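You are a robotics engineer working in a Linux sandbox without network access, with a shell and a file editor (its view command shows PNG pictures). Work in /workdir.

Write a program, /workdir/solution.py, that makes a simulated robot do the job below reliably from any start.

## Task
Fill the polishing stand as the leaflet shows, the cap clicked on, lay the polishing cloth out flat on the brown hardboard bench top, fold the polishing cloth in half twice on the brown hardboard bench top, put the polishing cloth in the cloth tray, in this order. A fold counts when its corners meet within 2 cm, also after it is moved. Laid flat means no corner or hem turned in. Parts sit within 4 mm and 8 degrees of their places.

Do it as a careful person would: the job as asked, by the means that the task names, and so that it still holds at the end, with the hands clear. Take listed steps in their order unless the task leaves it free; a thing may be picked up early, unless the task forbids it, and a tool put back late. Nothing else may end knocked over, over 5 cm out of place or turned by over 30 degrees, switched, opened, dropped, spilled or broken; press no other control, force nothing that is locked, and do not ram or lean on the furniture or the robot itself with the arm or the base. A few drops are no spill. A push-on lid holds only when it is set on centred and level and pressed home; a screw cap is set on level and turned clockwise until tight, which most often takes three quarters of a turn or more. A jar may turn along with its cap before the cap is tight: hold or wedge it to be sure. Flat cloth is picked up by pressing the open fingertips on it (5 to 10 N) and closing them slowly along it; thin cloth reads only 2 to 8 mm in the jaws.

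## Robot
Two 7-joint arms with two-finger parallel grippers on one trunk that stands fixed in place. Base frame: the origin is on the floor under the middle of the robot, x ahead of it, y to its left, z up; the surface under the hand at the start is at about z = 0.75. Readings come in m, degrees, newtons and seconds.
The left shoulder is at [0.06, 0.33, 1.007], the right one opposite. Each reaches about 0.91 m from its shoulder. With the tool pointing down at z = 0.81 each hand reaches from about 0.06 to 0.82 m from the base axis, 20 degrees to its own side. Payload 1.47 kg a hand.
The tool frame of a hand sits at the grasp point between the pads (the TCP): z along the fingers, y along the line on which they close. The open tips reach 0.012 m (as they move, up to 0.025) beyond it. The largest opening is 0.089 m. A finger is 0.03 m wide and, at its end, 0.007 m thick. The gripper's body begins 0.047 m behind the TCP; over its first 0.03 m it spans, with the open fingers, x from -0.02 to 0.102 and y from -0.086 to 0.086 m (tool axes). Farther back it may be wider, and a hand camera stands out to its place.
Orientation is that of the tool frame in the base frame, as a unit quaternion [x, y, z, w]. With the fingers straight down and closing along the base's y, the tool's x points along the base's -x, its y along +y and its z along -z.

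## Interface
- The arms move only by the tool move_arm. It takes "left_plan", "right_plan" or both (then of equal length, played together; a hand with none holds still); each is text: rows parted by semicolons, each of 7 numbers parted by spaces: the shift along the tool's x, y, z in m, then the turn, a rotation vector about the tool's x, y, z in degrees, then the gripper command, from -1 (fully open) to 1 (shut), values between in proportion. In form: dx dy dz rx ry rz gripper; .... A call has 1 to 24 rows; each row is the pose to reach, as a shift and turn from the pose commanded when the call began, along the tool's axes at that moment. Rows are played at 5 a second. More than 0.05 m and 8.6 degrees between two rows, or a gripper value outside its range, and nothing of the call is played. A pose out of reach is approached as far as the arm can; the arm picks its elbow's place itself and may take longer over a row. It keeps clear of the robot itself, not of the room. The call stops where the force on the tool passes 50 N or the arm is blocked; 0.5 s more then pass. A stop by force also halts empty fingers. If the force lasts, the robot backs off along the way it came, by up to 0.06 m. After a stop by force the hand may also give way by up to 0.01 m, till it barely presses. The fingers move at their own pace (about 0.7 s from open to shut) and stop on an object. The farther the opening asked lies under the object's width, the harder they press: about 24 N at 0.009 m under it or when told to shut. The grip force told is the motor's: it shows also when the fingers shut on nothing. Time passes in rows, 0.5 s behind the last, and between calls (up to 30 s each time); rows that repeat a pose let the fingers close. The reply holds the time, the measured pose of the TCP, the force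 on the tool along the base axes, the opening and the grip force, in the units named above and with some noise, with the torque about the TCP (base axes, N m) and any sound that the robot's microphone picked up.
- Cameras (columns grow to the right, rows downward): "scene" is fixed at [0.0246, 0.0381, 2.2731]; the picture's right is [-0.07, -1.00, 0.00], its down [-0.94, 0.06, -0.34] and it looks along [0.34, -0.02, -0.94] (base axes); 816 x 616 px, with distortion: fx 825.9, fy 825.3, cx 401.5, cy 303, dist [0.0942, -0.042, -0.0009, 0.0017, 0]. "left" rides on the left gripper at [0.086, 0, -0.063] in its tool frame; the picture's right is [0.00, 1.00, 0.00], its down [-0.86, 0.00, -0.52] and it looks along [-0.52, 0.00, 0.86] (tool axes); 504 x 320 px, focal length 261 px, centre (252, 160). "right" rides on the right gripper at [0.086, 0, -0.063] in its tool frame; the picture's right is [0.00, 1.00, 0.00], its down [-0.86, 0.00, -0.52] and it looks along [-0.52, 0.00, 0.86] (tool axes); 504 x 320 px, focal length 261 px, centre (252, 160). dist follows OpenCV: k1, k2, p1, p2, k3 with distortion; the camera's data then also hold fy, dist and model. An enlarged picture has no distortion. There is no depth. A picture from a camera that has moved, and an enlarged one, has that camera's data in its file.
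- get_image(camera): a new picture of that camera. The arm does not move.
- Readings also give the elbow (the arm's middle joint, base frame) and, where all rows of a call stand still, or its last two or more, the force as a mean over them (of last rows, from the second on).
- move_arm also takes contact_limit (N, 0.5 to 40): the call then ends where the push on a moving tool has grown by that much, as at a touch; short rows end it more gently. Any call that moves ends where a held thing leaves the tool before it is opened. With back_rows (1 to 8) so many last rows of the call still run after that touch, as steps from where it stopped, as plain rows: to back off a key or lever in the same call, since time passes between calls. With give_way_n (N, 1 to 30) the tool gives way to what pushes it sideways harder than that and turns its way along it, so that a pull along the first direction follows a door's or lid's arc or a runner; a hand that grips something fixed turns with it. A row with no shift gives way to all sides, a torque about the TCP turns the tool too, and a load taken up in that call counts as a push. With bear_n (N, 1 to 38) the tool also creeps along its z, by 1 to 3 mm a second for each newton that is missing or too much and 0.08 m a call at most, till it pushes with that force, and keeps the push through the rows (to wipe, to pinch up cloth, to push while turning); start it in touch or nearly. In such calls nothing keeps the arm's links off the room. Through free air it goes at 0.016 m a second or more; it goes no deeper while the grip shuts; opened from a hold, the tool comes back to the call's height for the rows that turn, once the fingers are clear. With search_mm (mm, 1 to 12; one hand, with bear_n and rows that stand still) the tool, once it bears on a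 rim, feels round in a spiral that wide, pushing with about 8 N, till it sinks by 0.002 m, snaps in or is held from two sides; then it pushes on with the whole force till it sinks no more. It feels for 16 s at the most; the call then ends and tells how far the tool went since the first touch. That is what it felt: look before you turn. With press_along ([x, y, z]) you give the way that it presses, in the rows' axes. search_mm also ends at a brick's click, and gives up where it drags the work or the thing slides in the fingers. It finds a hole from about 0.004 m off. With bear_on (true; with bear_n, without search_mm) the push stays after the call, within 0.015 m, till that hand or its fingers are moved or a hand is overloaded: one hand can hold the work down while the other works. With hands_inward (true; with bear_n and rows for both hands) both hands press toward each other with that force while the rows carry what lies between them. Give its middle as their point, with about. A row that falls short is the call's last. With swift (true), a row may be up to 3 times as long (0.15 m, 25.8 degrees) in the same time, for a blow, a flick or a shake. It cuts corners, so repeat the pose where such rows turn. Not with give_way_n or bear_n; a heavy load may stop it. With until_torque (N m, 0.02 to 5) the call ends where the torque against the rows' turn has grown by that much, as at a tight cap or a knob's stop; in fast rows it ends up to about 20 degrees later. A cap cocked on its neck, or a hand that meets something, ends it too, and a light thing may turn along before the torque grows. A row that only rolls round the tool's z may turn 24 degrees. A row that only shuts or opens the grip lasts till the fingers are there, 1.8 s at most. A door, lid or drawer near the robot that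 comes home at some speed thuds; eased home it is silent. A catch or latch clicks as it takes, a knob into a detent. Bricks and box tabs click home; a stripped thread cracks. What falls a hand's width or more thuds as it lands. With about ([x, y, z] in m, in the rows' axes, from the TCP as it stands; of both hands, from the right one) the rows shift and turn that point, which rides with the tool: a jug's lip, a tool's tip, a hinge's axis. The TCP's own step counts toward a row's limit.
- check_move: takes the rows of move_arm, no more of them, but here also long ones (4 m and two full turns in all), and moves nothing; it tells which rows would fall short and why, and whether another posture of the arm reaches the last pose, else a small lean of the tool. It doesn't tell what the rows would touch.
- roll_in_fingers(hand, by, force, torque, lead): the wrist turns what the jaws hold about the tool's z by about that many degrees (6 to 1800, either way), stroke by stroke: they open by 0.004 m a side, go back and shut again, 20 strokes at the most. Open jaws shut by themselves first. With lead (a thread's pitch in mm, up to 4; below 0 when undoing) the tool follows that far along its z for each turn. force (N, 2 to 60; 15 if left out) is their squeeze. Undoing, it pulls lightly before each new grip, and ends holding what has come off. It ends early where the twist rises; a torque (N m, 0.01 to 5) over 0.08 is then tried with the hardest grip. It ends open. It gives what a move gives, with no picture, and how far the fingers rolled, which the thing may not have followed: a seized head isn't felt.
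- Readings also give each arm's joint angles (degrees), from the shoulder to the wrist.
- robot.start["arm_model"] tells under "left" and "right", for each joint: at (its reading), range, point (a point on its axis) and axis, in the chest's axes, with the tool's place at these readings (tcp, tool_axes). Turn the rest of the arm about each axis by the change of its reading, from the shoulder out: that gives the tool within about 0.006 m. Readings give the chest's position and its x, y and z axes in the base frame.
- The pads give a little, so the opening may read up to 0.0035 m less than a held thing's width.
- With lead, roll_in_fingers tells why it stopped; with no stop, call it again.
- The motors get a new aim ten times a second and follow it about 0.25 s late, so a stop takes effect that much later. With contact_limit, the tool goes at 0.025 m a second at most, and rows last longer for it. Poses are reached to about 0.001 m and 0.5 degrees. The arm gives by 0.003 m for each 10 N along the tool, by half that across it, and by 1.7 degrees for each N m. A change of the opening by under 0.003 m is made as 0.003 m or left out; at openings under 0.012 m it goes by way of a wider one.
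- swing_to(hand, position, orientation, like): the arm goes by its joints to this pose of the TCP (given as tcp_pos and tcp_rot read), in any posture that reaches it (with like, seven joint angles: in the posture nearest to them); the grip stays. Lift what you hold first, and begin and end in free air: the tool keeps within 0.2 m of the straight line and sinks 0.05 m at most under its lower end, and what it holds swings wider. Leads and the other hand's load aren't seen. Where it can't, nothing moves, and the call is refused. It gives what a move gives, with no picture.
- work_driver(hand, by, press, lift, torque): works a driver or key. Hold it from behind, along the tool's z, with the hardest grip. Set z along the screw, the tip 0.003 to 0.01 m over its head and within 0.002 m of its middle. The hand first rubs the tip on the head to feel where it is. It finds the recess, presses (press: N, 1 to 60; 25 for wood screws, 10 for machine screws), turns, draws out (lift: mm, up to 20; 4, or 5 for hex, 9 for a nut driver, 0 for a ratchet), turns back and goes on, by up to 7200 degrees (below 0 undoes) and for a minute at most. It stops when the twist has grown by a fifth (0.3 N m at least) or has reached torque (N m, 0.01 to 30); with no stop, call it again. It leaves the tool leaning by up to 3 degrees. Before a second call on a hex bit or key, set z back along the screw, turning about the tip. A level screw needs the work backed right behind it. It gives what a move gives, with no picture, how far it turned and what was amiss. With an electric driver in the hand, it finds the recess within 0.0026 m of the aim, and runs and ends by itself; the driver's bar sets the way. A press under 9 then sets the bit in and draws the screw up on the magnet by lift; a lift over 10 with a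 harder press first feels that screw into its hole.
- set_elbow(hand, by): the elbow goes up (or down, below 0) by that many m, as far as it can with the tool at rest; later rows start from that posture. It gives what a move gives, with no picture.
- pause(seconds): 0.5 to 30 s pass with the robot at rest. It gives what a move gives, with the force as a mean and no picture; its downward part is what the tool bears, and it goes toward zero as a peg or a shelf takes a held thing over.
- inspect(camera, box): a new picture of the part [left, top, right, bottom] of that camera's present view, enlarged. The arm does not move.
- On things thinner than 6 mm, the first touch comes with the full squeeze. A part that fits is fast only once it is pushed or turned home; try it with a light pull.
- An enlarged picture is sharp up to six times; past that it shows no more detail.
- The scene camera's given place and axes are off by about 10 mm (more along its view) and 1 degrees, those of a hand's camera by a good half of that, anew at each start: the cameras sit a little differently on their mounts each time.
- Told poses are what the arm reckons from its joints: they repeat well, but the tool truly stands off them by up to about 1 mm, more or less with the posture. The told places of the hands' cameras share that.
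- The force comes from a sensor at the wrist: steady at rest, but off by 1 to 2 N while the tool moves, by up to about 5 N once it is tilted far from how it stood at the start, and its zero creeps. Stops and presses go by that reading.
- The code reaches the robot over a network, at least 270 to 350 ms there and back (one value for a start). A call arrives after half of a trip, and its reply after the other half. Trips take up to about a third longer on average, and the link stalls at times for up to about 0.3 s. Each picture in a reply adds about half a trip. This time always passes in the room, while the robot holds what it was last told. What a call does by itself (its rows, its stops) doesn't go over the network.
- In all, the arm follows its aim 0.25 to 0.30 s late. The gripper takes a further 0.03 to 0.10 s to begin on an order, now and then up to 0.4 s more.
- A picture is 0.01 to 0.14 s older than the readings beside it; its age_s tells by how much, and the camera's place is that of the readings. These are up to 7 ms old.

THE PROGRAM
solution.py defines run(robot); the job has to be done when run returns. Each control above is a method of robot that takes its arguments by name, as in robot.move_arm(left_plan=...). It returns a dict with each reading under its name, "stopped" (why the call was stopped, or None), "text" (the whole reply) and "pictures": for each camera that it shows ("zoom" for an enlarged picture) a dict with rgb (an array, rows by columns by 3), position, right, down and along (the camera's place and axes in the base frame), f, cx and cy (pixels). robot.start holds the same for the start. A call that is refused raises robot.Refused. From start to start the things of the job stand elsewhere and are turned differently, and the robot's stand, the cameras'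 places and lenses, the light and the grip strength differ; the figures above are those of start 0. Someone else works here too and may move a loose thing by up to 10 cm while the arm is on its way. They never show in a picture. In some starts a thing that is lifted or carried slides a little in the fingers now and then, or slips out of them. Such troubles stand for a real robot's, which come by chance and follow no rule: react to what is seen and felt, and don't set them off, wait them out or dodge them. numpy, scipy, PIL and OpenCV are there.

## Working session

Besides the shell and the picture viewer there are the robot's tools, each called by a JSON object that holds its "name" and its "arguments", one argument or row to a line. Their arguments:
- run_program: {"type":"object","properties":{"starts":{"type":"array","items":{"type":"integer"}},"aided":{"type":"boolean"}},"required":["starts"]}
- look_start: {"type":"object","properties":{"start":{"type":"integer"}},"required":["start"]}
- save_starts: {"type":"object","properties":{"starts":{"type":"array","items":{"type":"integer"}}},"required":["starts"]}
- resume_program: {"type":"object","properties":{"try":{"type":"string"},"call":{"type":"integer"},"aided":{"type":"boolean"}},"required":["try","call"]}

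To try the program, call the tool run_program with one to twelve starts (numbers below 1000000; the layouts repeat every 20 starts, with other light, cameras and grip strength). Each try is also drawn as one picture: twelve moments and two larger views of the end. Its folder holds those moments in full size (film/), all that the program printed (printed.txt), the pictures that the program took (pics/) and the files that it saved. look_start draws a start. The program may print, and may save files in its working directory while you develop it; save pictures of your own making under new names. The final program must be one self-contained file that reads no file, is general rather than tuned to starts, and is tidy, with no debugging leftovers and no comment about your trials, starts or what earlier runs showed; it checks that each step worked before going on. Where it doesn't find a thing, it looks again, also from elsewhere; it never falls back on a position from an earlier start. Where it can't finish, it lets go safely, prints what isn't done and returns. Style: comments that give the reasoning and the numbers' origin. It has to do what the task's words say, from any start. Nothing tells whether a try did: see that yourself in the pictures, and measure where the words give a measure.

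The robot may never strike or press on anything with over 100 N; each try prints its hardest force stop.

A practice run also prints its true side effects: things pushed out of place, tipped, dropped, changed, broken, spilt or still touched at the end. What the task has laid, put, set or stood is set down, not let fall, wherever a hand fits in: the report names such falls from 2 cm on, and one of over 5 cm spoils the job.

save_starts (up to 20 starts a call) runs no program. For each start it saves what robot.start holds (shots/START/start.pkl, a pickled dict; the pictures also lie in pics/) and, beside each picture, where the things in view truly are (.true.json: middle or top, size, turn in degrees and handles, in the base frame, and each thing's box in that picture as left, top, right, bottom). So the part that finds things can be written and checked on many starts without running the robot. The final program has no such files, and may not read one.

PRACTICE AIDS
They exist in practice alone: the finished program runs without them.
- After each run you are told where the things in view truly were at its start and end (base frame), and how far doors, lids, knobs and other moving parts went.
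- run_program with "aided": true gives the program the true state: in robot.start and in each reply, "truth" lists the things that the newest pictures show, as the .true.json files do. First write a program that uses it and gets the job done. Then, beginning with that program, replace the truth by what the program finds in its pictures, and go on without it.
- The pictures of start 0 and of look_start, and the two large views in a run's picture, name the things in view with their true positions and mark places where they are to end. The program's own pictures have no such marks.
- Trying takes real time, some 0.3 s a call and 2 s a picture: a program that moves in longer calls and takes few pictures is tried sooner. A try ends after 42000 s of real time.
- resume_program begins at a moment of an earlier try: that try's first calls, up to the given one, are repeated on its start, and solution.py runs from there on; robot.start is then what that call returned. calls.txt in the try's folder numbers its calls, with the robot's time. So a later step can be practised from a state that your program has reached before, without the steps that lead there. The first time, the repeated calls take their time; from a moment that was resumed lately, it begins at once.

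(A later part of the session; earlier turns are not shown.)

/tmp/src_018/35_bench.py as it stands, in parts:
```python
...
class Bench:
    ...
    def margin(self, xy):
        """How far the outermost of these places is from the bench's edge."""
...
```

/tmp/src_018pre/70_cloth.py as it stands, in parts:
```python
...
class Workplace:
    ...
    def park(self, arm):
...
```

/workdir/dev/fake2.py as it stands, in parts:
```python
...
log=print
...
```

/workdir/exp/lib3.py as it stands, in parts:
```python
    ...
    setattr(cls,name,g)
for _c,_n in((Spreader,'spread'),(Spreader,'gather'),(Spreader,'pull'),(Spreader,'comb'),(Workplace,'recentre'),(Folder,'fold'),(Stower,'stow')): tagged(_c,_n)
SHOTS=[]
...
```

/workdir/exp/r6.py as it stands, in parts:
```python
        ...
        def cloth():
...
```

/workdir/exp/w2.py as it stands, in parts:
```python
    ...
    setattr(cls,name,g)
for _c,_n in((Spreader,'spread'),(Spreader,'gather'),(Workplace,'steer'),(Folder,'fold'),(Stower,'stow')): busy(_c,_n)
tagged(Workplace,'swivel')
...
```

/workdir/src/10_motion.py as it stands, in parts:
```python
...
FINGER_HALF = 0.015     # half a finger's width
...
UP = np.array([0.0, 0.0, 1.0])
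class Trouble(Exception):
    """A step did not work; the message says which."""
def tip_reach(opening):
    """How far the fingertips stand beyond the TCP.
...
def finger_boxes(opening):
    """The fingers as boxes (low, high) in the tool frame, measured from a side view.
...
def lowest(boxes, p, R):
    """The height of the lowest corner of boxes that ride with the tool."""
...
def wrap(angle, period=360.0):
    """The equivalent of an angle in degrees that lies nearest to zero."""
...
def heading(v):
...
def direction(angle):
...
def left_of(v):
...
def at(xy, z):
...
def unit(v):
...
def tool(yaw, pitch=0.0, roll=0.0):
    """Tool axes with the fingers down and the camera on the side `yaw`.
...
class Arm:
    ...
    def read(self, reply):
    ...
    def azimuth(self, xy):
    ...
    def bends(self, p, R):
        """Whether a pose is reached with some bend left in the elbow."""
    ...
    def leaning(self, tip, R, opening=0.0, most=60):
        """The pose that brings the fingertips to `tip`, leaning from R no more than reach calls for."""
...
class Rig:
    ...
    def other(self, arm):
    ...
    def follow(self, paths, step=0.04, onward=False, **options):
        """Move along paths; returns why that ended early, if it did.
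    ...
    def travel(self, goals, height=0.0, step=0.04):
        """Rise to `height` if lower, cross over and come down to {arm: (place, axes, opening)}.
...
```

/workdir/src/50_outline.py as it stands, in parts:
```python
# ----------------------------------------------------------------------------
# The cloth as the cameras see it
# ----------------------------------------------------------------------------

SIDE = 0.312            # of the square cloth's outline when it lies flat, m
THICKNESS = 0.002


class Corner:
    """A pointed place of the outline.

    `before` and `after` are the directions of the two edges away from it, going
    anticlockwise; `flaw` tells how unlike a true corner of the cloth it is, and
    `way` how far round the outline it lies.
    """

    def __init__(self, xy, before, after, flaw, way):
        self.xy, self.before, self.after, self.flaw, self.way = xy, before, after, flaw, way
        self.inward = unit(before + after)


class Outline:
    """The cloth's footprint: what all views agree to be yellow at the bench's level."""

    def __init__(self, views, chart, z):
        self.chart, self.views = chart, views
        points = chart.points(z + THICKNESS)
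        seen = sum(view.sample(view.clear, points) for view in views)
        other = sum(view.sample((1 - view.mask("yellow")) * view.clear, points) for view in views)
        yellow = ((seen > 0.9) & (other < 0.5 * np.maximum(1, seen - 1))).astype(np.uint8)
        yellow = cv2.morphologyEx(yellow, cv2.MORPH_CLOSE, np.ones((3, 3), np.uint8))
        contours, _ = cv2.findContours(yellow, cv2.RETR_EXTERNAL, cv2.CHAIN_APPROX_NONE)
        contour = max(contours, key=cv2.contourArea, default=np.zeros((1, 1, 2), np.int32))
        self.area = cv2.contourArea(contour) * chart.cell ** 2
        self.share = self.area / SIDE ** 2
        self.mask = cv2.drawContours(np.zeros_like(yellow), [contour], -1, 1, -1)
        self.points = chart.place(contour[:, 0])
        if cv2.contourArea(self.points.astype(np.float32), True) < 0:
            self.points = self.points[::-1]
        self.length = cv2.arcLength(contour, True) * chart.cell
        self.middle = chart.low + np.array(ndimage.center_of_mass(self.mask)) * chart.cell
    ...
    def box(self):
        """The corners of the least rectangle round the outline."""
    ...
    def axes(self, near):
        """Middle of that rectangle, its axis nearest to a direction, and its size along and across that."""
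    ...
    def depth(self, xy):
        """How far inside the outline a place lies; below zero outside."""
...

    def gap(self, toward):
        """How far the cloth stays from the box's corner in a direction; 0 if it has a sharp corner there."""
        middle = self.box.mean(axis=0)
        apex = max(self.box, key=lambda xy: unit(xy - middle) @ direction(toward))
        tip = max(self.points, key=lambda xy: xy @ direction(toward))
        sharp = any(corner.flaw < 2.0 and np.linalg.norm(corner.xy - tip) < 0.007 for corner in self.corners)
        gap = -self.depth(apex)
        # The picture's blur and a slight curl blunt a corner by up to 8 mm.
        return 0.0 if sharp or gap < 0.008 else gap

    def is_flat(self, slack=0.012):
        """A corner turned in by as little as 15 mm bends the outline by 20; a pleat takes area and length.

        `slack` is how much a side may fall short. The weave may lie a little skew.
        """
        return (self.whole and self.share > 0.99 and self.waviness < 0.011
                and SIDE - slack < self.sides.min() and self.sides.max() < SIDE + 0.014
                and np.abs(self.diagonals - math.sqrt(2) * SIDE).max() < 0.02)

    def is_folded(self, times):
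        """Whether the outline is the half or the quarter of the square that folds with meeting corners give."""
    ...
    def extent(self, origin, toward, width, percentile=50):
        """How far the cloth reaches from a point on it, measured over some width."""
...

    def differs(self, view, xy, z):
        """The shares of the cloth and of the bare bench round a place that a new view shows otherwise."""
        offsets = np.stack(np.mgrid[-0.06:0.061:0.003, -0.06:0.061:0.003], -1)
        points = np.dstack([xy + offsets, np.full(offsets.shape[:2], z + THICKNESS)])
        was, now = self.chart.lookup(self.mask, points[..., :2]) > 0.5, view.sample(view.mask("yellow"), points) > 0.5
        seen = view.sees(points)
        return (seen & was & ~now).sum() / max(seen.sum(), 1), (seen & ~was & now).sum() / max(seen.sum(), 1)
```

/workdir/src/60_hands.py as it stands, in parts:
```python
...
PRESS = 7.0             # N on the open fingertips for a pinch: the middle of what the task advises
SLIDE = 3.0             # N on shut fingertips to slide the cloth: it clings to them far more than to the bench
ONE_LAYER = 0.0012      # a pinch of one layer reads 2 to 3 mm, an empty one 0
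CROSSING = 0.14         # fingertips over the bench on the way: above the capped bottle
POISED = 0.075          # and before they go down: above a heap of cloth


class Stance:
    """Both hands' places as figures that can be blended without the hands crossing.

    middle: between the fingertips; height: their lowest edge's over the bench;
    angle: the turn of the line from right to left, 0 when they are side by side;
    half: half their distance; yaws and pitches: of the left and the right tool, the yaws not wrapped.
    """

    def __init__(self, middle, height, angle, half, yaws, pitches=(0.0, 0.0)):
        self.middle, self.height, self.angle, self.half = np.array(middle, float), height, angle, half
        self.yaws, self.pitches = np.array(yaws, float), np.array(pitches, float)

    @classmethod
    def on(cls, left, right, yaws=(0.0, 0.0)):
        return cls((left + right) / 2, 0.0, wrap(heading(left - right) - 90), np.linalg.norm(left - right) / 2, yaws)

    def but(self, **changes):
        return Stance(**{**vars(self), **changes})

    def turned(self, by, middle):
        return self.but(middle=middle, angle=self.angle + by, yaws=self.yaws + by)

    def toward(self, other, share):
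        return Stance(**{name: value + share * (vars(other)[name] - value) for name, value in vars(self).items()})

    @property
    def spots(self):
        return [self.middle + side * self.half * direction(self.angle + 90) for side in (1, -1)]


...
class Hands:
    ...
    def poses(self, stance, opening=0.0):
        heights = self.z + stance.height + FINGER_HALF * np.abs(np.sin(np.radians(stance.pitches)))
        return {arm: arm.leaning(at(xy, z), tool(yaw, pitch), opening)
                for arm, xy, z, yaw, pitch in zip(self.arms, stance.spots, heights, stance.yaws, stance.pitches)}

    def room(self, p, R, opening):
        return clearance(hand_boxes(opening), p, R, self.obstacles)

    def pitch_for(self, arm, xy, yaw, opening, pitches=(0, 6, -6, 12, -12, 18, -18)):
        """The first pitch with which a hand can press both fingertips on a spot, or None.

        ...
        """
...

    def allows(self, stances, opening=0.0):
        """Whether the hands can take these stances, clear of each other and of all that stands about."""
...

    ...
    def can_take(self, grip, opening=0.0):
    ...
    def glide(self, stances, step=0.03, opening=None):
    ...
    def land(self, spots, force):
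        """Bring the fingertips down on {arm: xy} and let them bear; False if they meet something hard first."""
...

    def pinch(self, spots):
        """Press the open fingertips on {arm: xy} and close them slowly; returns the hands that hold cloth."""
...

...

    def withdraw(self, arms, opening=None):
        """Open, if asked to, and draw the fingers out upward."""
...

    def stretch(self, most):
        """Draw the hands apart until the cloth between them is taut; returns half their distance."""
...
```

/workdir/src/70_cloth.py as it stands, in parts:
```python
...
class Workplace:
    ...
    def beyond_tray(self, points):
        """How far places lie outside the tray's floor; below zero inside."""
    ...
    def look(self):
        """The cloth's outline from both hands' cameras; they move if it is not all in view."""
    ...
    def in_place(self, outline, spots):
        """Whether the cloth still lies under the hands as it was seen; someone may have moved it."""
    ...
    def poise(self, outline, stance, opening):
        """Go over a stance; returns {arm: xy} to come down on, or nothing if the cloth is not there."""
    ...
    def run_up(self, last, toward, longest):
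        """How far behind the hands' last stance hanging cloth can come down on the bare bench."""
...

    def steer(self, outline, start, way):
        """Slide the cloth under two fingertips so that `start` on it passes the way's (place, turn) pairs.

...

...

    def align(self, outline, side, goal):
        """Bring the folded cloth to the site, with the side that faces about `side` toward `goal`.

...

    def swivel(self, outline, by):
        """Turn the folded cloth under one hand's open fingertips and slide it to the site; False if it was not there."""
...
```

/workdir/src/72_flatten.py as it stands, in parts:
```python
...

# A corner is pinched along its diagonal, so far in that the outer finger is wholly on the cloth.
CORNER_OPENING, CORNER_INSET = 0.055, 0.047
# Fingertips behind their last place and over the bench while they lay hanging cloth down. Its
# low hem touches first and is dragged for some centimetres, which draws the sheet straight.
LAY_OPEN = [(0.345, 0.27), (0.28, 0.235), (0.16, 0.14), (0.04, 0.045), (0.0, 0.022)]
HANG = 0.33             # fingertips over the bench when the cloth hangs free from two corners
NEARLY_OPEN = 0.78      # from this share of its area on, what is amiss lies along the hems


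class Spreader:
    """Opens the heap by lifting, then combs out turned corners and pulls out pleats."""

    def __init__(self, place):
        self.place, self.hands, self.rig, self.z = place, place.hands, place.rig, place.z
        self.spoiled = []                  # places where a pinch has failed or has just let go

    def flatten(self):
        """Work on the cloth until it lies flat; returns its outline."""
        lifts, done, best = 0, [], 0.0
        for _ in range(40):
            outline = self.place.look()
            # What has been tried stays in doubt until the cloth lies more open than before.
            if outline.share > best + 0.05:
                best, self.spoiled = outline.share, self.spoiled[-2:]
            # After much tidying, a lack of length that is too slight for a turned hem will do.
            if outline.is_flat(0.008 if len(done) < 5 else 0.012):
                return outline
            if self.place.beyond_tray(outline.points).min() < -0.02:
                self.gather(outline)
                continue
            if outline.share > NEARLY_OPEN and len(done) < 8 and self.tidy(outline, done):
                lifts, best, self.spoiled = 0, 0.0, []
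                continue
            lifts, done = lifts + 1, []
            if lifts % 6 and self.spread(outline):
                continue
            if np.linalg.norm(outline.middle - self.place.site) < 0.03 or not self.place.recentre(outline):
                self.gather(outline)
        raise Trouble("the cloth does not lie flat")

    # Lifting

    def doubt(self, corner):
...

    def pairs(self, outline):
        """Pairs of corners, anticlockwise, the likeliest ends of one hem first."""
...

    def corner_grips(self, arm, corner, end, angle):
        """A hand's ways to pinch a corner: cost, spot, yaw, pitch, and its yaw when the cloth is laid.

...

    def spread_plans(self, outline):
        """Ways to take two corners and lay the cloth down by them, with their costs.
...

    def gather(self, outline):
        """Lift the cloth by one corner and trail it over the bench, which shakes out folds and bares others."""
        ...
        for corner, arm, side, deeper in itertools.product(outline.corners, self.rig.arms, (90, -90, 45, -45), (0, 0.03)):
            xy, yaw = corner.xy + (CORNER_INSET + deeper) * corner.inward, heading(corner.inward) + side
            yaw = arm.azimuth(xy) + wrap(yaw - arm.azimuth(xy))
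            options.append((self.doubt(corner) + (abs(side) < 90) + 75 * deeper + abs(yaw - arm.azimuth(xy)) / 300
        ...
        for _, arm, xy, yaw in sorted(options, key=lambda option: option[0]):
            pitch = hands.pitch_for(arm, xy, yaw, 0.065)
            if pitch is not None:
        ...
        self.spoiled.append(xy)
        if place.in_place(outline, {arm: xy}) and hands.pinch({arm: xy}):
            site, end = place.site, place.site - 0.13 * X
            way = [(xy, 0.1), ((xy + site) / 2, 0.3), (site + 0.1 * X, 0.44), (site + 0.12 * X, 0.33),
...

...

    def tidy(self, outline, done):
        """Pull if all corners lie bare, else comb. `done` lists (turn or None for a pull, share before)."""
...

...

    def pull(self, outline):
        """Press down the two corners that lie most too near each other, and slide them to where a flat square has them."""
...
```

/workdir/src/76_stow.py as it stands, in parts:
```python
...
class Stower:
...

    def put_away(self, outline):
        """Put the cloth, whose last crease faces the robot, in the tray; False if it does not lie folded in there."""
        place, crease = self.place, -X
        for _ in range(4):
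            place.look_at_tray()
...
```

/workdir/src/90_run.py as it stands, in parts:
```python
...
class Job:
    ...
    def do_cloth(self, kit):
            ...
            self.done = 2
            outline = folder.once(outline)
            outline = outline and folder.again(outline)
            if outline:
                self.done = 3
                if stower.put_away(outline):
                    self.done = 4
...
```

```bash
cd /workdir && cp -r src dev/src_bak_1400 && cat dev/ed.py && python3 - <<'E'
exec(open('/workdir/dev/ed.py').read())
import re
def rep(f,a,b):
    s=open('src/'+f).read(); assert s.count(a)==1,(f,a,s.count(a)); open('src/'+f,'w').write(s.replace(a,b))
def cut(f,a,b,new):
    s=open('src/'+f).read(); i=s.index(a); j=s.index(b,i) if b else len(s); open('src/'+f,'w').write(s[:i]+new+s[j:])
f='60_hands.py'
cut(f,'ONE_LAYER =','CROSSING =','''ONE_LAYER = 0.0012      # a pinch of one layer reads 2 to 3 mm, an empty one 0
TWO_LAYERS = 0.0042     # and one of two layers 5 to 7 mm
''')
rep(f,'''above a heap of cloth

''','''above a heap of cloth

# A hem is pinched from its edge: the outer finger comes down on the bench just beyond it and pushes it
# against the inner one, which pins the cloth. All layers then stand up between them as one low ridge.
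HEM_OPENING = 0.05
BEYOND_HEM = 0.003
HEM_INSET = 0.02        # from the corner to the finger's middle
RIDGE = 0.042           # the length of cloth that such a ridge takes up
PITCHES = (0, 3, -3, 7, -7, 12, -12, 18, -18)
# A hem that has been turned over is let go on the move: way, height over the cloth and opening. The
# trailing finger stays while the grip opens, then pushes the ridge over and strokes it flat.
LEAVE = [(0.015, 0.006, 0.03), (0.035, 0.004, None), (0.07, 0.0025, None)]

''')
cut(f,'    half: half their distance;','    @classmethod','''    half: half their distance; yaws, pitches and rolls: of the left and the right tool, the yaws not wrapped.
    """

    def __init__(self, middle, height, angle, half, yaws, pitches=(0.0, 0.0), rolls=(0.0, 0.0)):
        self.middle, self.height, self.angle, self.half = np.array(middle, float), height, angle, half
        self.yaws, self.pitches, self.rolls = np.array([yaws, pitches, rolls], float)

''')
cut(f,'    def on(cls','    def but','''    def on(cls, left, right, *turns):
        return cls((left + right) / 2, 0.0, wrap(heading(left - right) - 90), np.linalg.norm(left - right) / 2,
                   *turns or [(0.0, 0.0)])

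''')
cut(f,'    def turned(self','    def toward','')
cut(f,'        return {arm: arm.leaning(at(xy, z), tool(yaw, pitch)','    def room','''        return {arm: arm.leaning(at(xy, z), tool(*turns), opening) for arm, xy, z, *turns in
                zip(self.arms, stance.spots, heights, stance.yaws, stance.pitches, stance.rolls)}

''')
cut(f,'    def pitch_for','    def allows','''    def pitches_for(self, arm, xy, yaw, opening):
        """The pitches with which a hand can press both fingertips on a spot, the least first.

        Only pitch keeps the two tips level, so no other lean will do for a pinch.
        """
        across = direction(yaw + 90) * (opening / 2 + 0.007)
        if abs(yaw - arm.azimuth(xy)) > 150 or self.bench.margin([xy + across, xy - across]) < 0.004:
            return
        for pitch in PITCHES:
            R = tool(yaw, pitch)
            p = at(xy, self.z) - tip_reach(opening) * R[:, 2]
            if min(self.room(p, R, opening), self.room(p + 0.03 * UP, R, opening)) > 0.006 and arm.bends(p, R):
                yield pitch

    def hem_grips(self, hems, inwards, layers, choices):
        """Stances that pinch at two places, with their costs; `inwards` point from each hem into the cloth.

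        Each hand has its camera toward either end of the hem. Its outer finger
        is lower by the thickness of the layers that the inner one stands on.
        """
        angle, hands = Stance.on(*hems).angle, []
        for arm, hem, inward in zip(self.arms, hems, inwards):
            xy, grips = hem + inward * (HEM_OPENING / 2 - BEYOND_HEM), []
            for yaw in angle + wrap(heading(inward) - angle, 180) + np.array([90, -90]):
                roll = math.degrees(layers * THICKNESS / (HEM_OPENING + 0.007)) * np.sign(inward @ direction(yaw + 90))
                grips += [(abs(pitch) / 15 + abs(yaw - arm.azimuth(xy)) / 300, xy, yaw, pitch, roll)
                          for pitch in itertools.islice(self.pitches_for(arm, xy, yaw, HEM_OPENING), choices)]
            hands.append(grips)
        for left, right in itertools.product(*hands):
            costs, spots, *turns = zip(left, right)
            yield sum(costs), Stance.on(*spots, *turns)

''')
cut(f,'    def pinch(self','    def withdraw','''    def pinch(self, spots, inwards):
        """Press the open fingertips on {arm: xy} and close them slowly, the one toward `inwards` staying where it is."""
        if self.land(spots, PRESS):
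            log("   landed", *["%s h %.1f F %.0f" % (a.name[0], 1000 * (a.tip[2] - self.z), a.force[2]) for a in spots])  #D
            self.rig.follow({arm: [(arm.p + at(inwards[arm], 0) * (arm.grip - opening) / 2, None, opening)
                                   for opening in [*np.linspace(arm.grip, 0, 8)[1:], 0, 0]] for arm in spots},
                            onward=True, bear_n=PRESS)
            log("   pinch", *["%s w %.1f" % (a.name[0], a.width * 1000) for a in spots])  #D

    def take(self, spots, inwards, shifts, least=(ONE_LAYER, ONE_LAYER)):
        """Pinch with both hands; one that holds too little tries again, shifted inward. Returns those that fail."""
        failed = self.arms
        for shift in shifts:
            if shift:
                self.shift({arm: [(0.002 * UP, 0.02), (0.03 * UP, HEM_OPENING)] for arm in failed})
            self.pinch({arm: spots[arm] + shift * inwards[arm] for arm in failed}, inwards)
            failed = [arm for arm, width in zip(self.arms, least) if arm.grip > 0 or arm.width < width]
            if not failed:
                break
        return failed

    def hold(self):
        return all(arm.width > ONE_LAYER for arm in self.arms)

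    def leave(self, toward, layers):
        """Let go of a hem that lies turned over, the top one of so many layers."""
        moves, opening = {}, LEAVE[0][2]
        for arm in self.arms:
            level = lowest(finger_boxes(opening), arm.p, arm.R) - self.z - layers * THICKNESS
            most = next((far for far in np.arange(LEAVE[-1][0], 0, -0.005)
                         if self.room(arm.p + at(far * toward, -level), arm.R, opening) > 0.004), 0.0)
            moves[arm] = [(at(min(far, most) * toward, height - level), opening) for far, height, opening in LEAVE]
        self.shift(moves, 0.01)
        self.withdraw(self.arms)

''')
f='50_outline.py'
cut(f,'    def gap(self','    def is_flat','''    def gap(self, apex):
        """How far the cloth stays from a corner of its box; 0 if it has a sharp corner there."""
        tip = max(self.points, key=lambda xy: xy @ (apex - self.box.mean(axis=0)))
        sharp = any(corner.flaw < 2.0 and np.linalg.norm(corner.xy - tip) < 0.007 for corner in self.corners)
        gap = -self.depth(apex)
        # The picture's blur and a slight curl blunt a corner by up to 8 mm.
        return 0.0 if sharp or gap < 0.008 else gap

''')
rep(f,'    def differs(','''    def hem_near(self, corner, along, inward):
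        """Where a finger that comes from outside meets the hem that runs `along` from a corner."""
        inside = corner + HEM_INSET * along + 0.02 * inward
        return inside - inward * np.clip(self.extent(inside, -inward, 2 * FINGER_HALF, 90), 0.01, 0.03)

    def differs(''')
f='70_cloth.py'
cut(f,'    def steer(self','    def align','')
open('src/74_fold.py','w').write('''# ----------------------------------------------------------------------------
# Folding the cloth
# ----------------------------------------------------------------------------

# Shares of the way and heights of the fingertips. They go up and down at 45 degrees, so that the cloth hangs
# straight from them: a lower way drags the other half along, and a higher one rolls the crease too far.
# The last bit draws the upper half taut.
CARRY = [(0.07, 0.028), (0.2, 0.056), (0.5, 0.113), (0.545, 0.113), (0.99, 0.01), (1.02, 0.01)]


class Folder:
    """Folds by taking both corners of one side and laying them on the two opposite."""

    def __init__(self, place):
        self.place, self.hands, self.rig = place, place.hands, place.rig

    def side(self, outline, out):
        """For the side that faces `out`: the places for the left and the right hand on its hem, and the way in."""
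        middle, out, _, _ = outline.axes(out)
        left, right = [max(outline.quad, key=lambda xy: (xy - middle) @ (out + hand * left_of(out) * np.sign(out[0])))
                       for hand in (1, -1)]
        along = unit(right - left)
        inward = left_of(along) * np.sign(left_of(along) @ -out)
        return [outline.hem_near(left, along, inward), outline.hem_near(right, -along, inward)], inward

    def plan(self, outline, layers, senses):
        """The grip, the way into the cloth and the stances that carry the hem over; None if there is no room for that."""
        for sense in senses:
            (hems, inward), (goals, back) = self.side(outline, -sense * X), self.side(outline, sense * X)
            grips = sorted(self.hands.hem_grips(hems, [inward] * 2, layers, len(PITCHES)), key=lambda entry: entry[0])
            for _, grip in grips[:60]:
                held = grip.but(middle=grip.middle + inward * HEM_OPENING / 2)
                last = Stance.on(*[xy + RIDGE * back for xy in goals], grip.yaws, grip.pitches)
                last = last.but(yaws=grip.yaws + last.angle - grip.angle)
                way = [held.toward(last, share).but(height=height) for share, height in CARRY]
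                if self.hands.can_take(grip, HEM_OPENING) and self.hands.allows(way + [held.toward(last, 1.25)]):
                    log("  fold sense %d angle %.0f" % (sense, grip.angle), grip.yaws, grip.pitches, *grip.spots)  #D
                    return grip, inward, way
        log("  no way to fold")  #D
        return None

    def fold(self, outline, layers, grip, inward, way):
        """One attempt at a fold; False if the hem was not taken."""
        hands, spots = self.hands, self.place.poise(outline, grip, HEM_OPENING)
        # For the second fold the left hand has the two loose corners; the right one's layers are joined.
        if not spots or hands.take(spots, dict.fromkeys(spots, inward), (0.0, -0.004, 0.004),
                                   (ONE_LAYER if layers == 1 else TWO_LAYERS, ONE_LAYER)):
            hands.withdraw(self.rig.arms, HEM_OPENING)
            return False
        stop = hands.glide(way, 0.02)
        log("   carried", stop, *[arm.width for arm in self.rig.arms])  #D
        hands.leave(inward, 2 * layers)
        return True

    def once(self, outline):
        """Fold the flat cloth; returns its outline and the way that its crease faces, or None if it has to be laid out anew."""
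        for _ in range(4):
            plan = self.plan(outline, 1, (1, -1))
            if not plan:
                self.place.swivel(outline, -heading(outline.axes(X)[1]))
            folded = plan and self.fold(outline, 1, *plan)
            outline = self.place.look()
            if folded:
                return (outline, -plan[1]) if outline.is_folded(1) else None
            if not outline.is_flat():
                break
        return None

    def again(self, outline, crease):
        """Turn the once folded cloth so that its hems face left, and fold it again; returns like `once`."""
        for _ in range(4):
            outline, crease = self.place.align(outline, crease, -Y)
            if not outline.is_folded(1):
                break
            plan = self.plan(outline, 2, (1, -1))
            folded = plan and self.fold(outline, 2, *plan)
            outline = self.place.look()
            if folded:
                return (outline, -plan[1]) if outline.is_folded(2) else None
        return None
''')
f='72_flatten.py'
cut(f,'# A corner is pinched along','    # Lifting','''# Fingertips behind their last place and over the bench while they lay hanging cloth down. Its
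# low hem touches first and is dragged for some centimetres, which draws the sheet straight.
LAY_OPEN = [(0.345, 0.27), (0.28, 0.235), (0.16, 0.14), (0.04, 0.045), (0.0, 0.01)]
# The same from before the bench: the low hem hangs over its edge, which strokes it straight.
LAY_OVER_EDGE = [(0.345, 0.23), (0.28, 0.19), (0.16, 0.12), (0.04, 0.04), (0.0, 0.01)]
HANG = 0.31             # fingertips over the bench when the cloth hangs free from a hem
NEARLY_OPEN = 0.78      # from this share of its area on, what is amiss lies along the hems
SMALL_FLAP = 0.03       # the gap left by a turned corner that is too light to drop open when it hangs
ON_CLOTH = 0.02         # so much further in, both fingers stand on the cloth and take only its top layer


class Spreader:
    """Opens the cloth by hanging it from two corners and laying it down; then brushes and pulls out what is left."""

    def __init__(self, place):
        self.place, self.hands, self.rig, self.z = place, place.hands, place.rig, place.z
        self.spoiled = []                  # corners that have been tried in vain

    def flatten(self):
        """Work on the cloth until it lies flat; returns its outline."""
        idle, best, brushed, pulls = 0, 0.0, [], 0
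        for step in range(60):
            outline = self.place.look()
            # After much work, a lack of length that is too slight for a turned hem will do.
            if outline.is_flat(0.008 if step < 15 and pulls < 2 else 0.012):
                return outline
            if self.place.beyond_tray(outline.points).min() < -0.02:
                self.gather(outline)
                continue
            if outline.share > 0.93:
                flaps = [(apex, outline.gap(apex)) for apex in outline.box if outline.gap(apex)]
                fresh = [(apex, gap) for apex, gap in flaps if all(np.linalg.norm(apex - xy) > 0.1 for xy in brushed)]
                log("  gaps", [round(1000 * gap) for _, gap in flaps], len(fresh))  #D
                if fresh and max(gap for _, gap in flaps) < SMALL_FLAP:
                    brushed += [apex for apex, _ in fresh]
                    if any([self.brush(outline, *flap) for flap in fresh]):
                        continue
                if not flaps and outline.share > 0.96 and pulls < 2 and self.pull(outline):
                    pulls += 1
                    continue
            # What has been tried stays in doubt until the cloth lies more open than before.
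            if outline.share > min(best + 0.05, NEARLY_OPEN):
                idle, best, self.spoiled = 0, outline.share, self.spoiled[-2:] if outline.share < NEARLY_OPEN else []
            idle, brushed, pulls = idle + 1, [], 0
            if idle > 7:
                self.gather(outline)
                idle, best = 0, 0.0
            elif not self.spread(outline, idle > 1):
                self.place.swivel(outline, wrap(-heading(outline.axes(X)[1]), 90) if idle == 1 else 45)
        raise Trouble("the cloth does not lie flat")

''')
cut(f,'    def corner_grips','    def gather','''    def spread_plans(self, outline, stuck):
        """Ways to take two corners, with their costs; the cloth is then laid down toward `sense` times x.

        That always turns it over, as a ridge opens well only when it is pushed over from behind.
        A corner that looks true is taken from its edge, unless that has led nowhere.
        """
        for (cost, a, b), sense in itertools.product(self.pairs(outline)[:8], (1, -1)):
            ends = [(a, a.after, left_of(a.after)), (b, b.before, -left_of(b.before))][::sense]
            hems = [outline.hem_near(corner.xy, along, inward) + inward * ON_CLOTH
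                    * (stuck or corner.flaw > (3.0 if outline.share > NEARLY_OPEN else 1.6)) for corner, along, inward in ends]
            inwards, angle = [inward for *_, inward in ends], Stance.on(*hems).angle
            if abs(angle) < 110:
                # Turning far in the air tangles a heap.
                cost += (1.2 - outline.share) * abs(angle) / 35
                for effort, grip in self.hands.hem_grips(hems, inwards, 1, 3):
                    yield cost + effort, grip, inwards, sense

    def lays(self, grip, sense):
        """The stances that lift the cloth and those that lay it down, the better way first."""
        place = self.place
        last = Stance(place.site + sense * (SIDE / 2 - RIDGE) * X, 0.0, 0.0, SIDE / 2 - HEM_INSET,
                      90 * np.sign(grip.yaws - grip.angle))
        ways = [(last.middle[0] - place.edge + 0.02, LAY_OVER_EDGE)] if sense > 0 else []
        for start, way in ways + [(place.run_up(last, sense * X, LAY_OPEN[0][0]), LAY_OPEN)]:
            lay = [last.but(middle=last.middle - sense * (min(far, start) if k else start) * X, height=height)
                   for k, (far, height) in enumerate(way)]
            hang = lay[0].but(height=HANG, half=grip.half)
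            yield [grip.toward(hang, share).but(height=min(HANG, 0.08 + 0.4 * share)) for share in np.arange(1, 7) / 6], lay

    def spread(self, outline, stuck):
        """Lift the cloth by two corners and lay it down by dragging; False if no two can be taken."""
        hands, arms = self.hands, self.rig.arms
        plans = sorted(self.spread_plans(outline, stuck), key=lambda plan: plan[0])[:120]
        plan = next(((grip, inwards, sense, lift, lay) for _, grip, inwards, sense in plans if hands.can_take(grip, HEM_OPENING)
                     for lift, lay in self.lays(grip, sense) if hands.allows(lift + lay)), None)
        if not plan:
            log("  no way to spread")  #D
            return False
        grip, inwards, sense, lift, lay = plan
        log("  spread sense %d angle %.0f stuck %d edge %d" % (sense, grip.angle, stuck, lay[0].height < 0.25), grip.yaws, grip.pitches, *grip.spots, "deep", [round(1000 * outline.depth(xy)) for xy in grip.spots])  #D
        spots = self.place.poise(outline, grip, HEM_OPENING)
        failed = hands.take(spots, dict(zip(arms, inwards)), (0.0, 0.015)) if spots else arms
        if not failed:
            hands.shift({arm: [(0.03 * UP, None), (0.07 * UP, None)] for arm in arms})
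            failed = [arm for arm in arms if arm.width < ONE_LAYER]
            if failed:
                hands.shift({arm: [(-0.05 * UP, None)] for arm in arms})
        if failed:
            log("   failed", *[arm.name for arm in failed])  #D
            self.spoiled += [spots[arm] for arm in failed if spots]
            hands.withdraw(arms, 0.045)
            return True
        stop = hands.glide(lift)
        half = hands.stretch(2 * lay[0].half + 0.003) if hands.hold() else lay[0].half
        stop = hands.glide([stance.but(half=half) for stance in lay])
        log("   laid", stop, *[arm.width for arm in arms])  #D
        self.spoiled += [arm.tip[:2] + sense * 0.02 * X for arm in arms]
        hands.leave(sense * X, 1)
        return True

''')
cut(f,'''            xy, yaw = corner.xy + (CORNER_INSET''','''            yaw = arm.azimuth(xy)''','''            xy, yaw = corner.xy + (0.047 + deeper) * corner.inward, heading(corner.inward) + side
''')
rep(f,"pitch = hands.pitch_for(arm, xy, yaw, 0.065)","pitch = next(hands.pitches_for(arm, xy, yaw, 0.065), None)")
rep(f,'''        if place.in_place(outline, {arm: xy}) and hands.pinch({arm: xy}):
''','''        if place.in_place(outline, {arm: xy}):
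            hands.pinch({arm: xy}, {arm: np.zeros(2)})
        if arm.grip == 0 and arm.width > ONE_LAYER:
''')
cut(f,'    def tidy(self','    def pull','''    def brush(self, outline, apex, gap):
        """Stroke outward over a blunt corner, just clear of one layer: that opens a flap which lies on top."""
        hands, out = self.hands, unit(apex - outline.box.mean(axis=0))
        # The flap's tip lies twice the gap from where it belongs.
        ends = [apex - (2 * gap + 0.02) * out, apex + 0.005 * out]
        options = [(np.linalg.norm(apex - arm.shoulder) + abs(twist) / 500, arm, arm.azimuth(apex) + twist)
                   for arm in self.rig.arms for side in (90, -90) for twist in [wrap(heading(out) + side - arm.azimuth(apex))]]
        for _, arm, yaw in sorted(options, key=lambda option: option[0]):
            pitches = set.intersection(*[set(hands.pitches_for(arm, xy, yaw, 0.0)) for xy in ends])
            if pitches:
                break
        else:
            return False
        R = tool(yaw, min(pitches, key=abs))
        start, end = [at(xy - tip_reach(0.0) * R[:2, 2], self.z + THICKNESS + 0.0015 - lowest(finger_boxes(0.0), np.zeros(3), R))
                      for xy in ends]
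        log("  brush", arm.name, apex, yaw, min(pitches, key=abs))  #D
        self.rig.park(self.rig.other(arm))
        self.rig.travel({arm: (start + 0.03 * UP, R, 0.0)}, self.z + CROSSING + 0.02)
        self.rig.follow({arm: [(start, None, None), (end, None, None)]}, 0.008, onward=True)
        hands.withdraw([arm])
        return True

''')
f='76_stow.py'
rep(f,'''    def put_away(self, outline):
        """Put the cloth, whose last crease faces the robot, in the tray; False if it does not lie folded in there."""
        place, crease = self.place, -X
''','''    def put_away(self, outline, crease):
        """Put the cloth, whose last crease faces about `crease`, in the tray; False if it does not lie folded in there."""
        place = self.place
''')
f='90_run.py'
rep(f,'''            outline = folder.once(outline)
            outline = outline and folder.again(outline)
            if outline:
                self.done = 3
                if stower.put_away(outline):''','''            folded = folder.once(outline)
            folded = folded and folder.again(*folded)
            if folded:
                self.done = 3
                if stower.put_away(*folded):''')
E
sed -i "s/(Spreader,'comb'),(Workplace,'recentre')/(Spreader,'brush'),(Workplace,'swivel')/" exp/lib3.py
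sed -i "s/(Workplace,'steer')/(Workplace,'swivel')/; /^tagged(Workplace,'swivel')/d" exp/w2.py
python3 dev/build.py && cat dev/fake2.py | head -70; cat dev/t_fold.py | head -40
```

```text
def sub(f,a,b):
    f='/workdir/'+f; s=open(f).read(); assert a in s,(f,a[:60]); open(f,'w').write(s.replace(a,b,1))
def between(f,a,b,new):
    f='/workdir/'+f; s=open(f).read(); i=s.index(a); j=s.index(b,i) if b else len(s); open(f,'w').write(s[:i]+new+s[j:])
"""kinematic dry run with a synthetic cloth outline: checks planning for every layout"""
import sys,os,pickle,time
exec(open('/workdir/dev/load.py').read())
log=print
from scipy.spatial.transform import Rotation as Ro
class Fake:
    class Refused(Exception): pass
    def __init__(s,n):
        s.start=pickle.load(open('/workdir/shots/%d/start.pkl'%n,'rb')); s.s=dict(s.start); s.s.update(stopped=None,text=''); s.rows=0
    def move_arm(s,**k):
        for a in('left','right'):
            if a+'_plan' in k:
                rows=np.array([[float(x) for x in r.split()] for r in k[a+'_plan'].split(';')]); prev=np.zeros(7)
                for r in rows:
                    assert np.linalg.norm(r[:3]-prev[:3])<=0.05 and np.degrees((Ro.from_rotvec(np.radians(r[3:6]))*Ro.from_rotvec(np.radians(prev[3:6])).inv()).magnitude())<=8.6 and abs(r[6])<=1,(r,prev); prev=r
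                R=Ro.from_quat(s.s[a+'_tcp_rot']); s.s[a+'_tcp_pos']=s.s[a+'_tcp_pos']+R.apply(r[:3]); s.s[a+'_tcp_rot']=(R*Ro.from_rotvec(np.radians(r[3:6]))).as_quat()
                s.s[a+'_width']=max(0.005,(1-r[6])/2*0.089)
        s.rows+=len(rows)+4
        return dict(s.s)
class Syn(Outline):
    def __init__(o,c,hx,hy,yaw):
        ch=Chart(c-0.4,c+0.4,0.001); P=c+rectangle([0,0],hx,hy,0)[:,:2]@turn(UP,yaw)[:2,:2].T
        class V:
            clear=1.0
            def mask(v,k): return 0.0
            def sample(v,im,pts):
                m=cv2.fillConvexPoly(np.zeros(ch.shape,np.float32),(ch.pixel(P)*16).round().astype(np.int32),1,shift=4)
                v.k=getattr(v,'k',0)+1
                return np.ones(ch.shape,np.float32) if v.k==1 else 1-m
        Outline.__init__(o,[V()],ch,0.75)
def setup(n):
    b,t,_=pickle.load(open('/workdir/dev/layouts.pkl','rb'))[n]; b=np.array(b[:2])
    rig=Rig(Fake(n)); bench=Bench(); P=bench.chart.points(0)
    bench.top=((np.abs(P[...,0]-b[0])<0.37)&(np.abs(P[...,1]-b[1])<0.64)).astype(np.uint8); bench.inland=cv2.distanceTransform(np.pad(bench.top,1),cv2.DIST_L2,5)[1:-1,1:-1]*0.002
    stand=Thing(STAND,frame(at(b+[-0.065,0.335],0.75)))
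    leaf=np.array([at(b+[0.03+h/2,y],0.75+h) for y in np.linspace(0.07,0.52,45) for h in np.arange(0,0.27,0.01)])
    bench.leaflet=leaf; c=Workplace(rig,bench,stand,np.concatenate([stand.cloud,moved(stand.T@frame(at(RING,0.02)),BOTTLE.cloud),leaf]))
    global find_fixture
    find_fixture=lambda *a:(frame(at(t['centre'],0.75),turn(UP,t['yaw'])),1.0)
    c.find_tray([]); c.choose_site(); c.in_place=lambda *a:True
    return c
def home(c):
    c.rig.travel({a:(*camera_pose(at(c.site+s*0.14*Y,1.2),0,24),OPEN) for a,s in((c.left,1),(c.right,-1))},0.9,ROW_STEP)
if __name__=='__main__':
  for n in map(int,sys.argv[1:]):
    print('=====',n); c=setup(n); home(c); o=Syn(c.site,0.156,0.156,3); sp=Spreader(c); fo=Folder(c); st=Stower(c)
    def T(name,f):
        t=time.process_time(); r0=c.rig.robot.rows; r=f(); print(' ->',name,r,'cpu %.1fs rows %d'%(time.process_time()-t,c.rig.robot.rows-r0)); home(c)
    for spoil in (-1,1):
        sp.spoiled=[c.site+[spoil*0.156,y] for y in(-0.156,0.156)]; T('spread',lambda:sp.spread(o))
    T('gather',lambda:sp.gather(o))
    for by in (0,90,-90): T('comb%d'%by,lambda:sp.comb(o,by,0.02))
    T('pull',lambda:sp.pull(o))
    o=Syn(np.array([c.edge+0.035+SIDE/2,c.site[1]]),0.156,0.156,2)
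    T('fold1',lambda:fo.fold(o,FIRST))
    T('fold2',lambda:fo.fold(Syn(c.site,0.156,0.078,2),SECOND))
    T('stow',lambda:st.stow(Syn(c.site,0.078,0.078,2),-X))
import sys,time
f2=open('/workdir/dev/fake2.py').read(); exec(f2[:f2.index("if __name__")])
for n in map(int,sys.argv[1:]):
    print('=====',n); c=setup(n); home(c); fo=Folder(c); t=time.process_time()
    for o,f in((Syn(c.site,0.156,0.156,3),FIRST),(Syn(c.site,0.156,0.156,-25),FIRST),(Syn(c.site,0.156,0.08,2),SECOND)): fo.fold(o,f); home(c)
    c.swivel(Syn(c.site+[0.01,0],0.08,0.156,2),90); print('cpu %.0f'%(time.process_time()-t))
```

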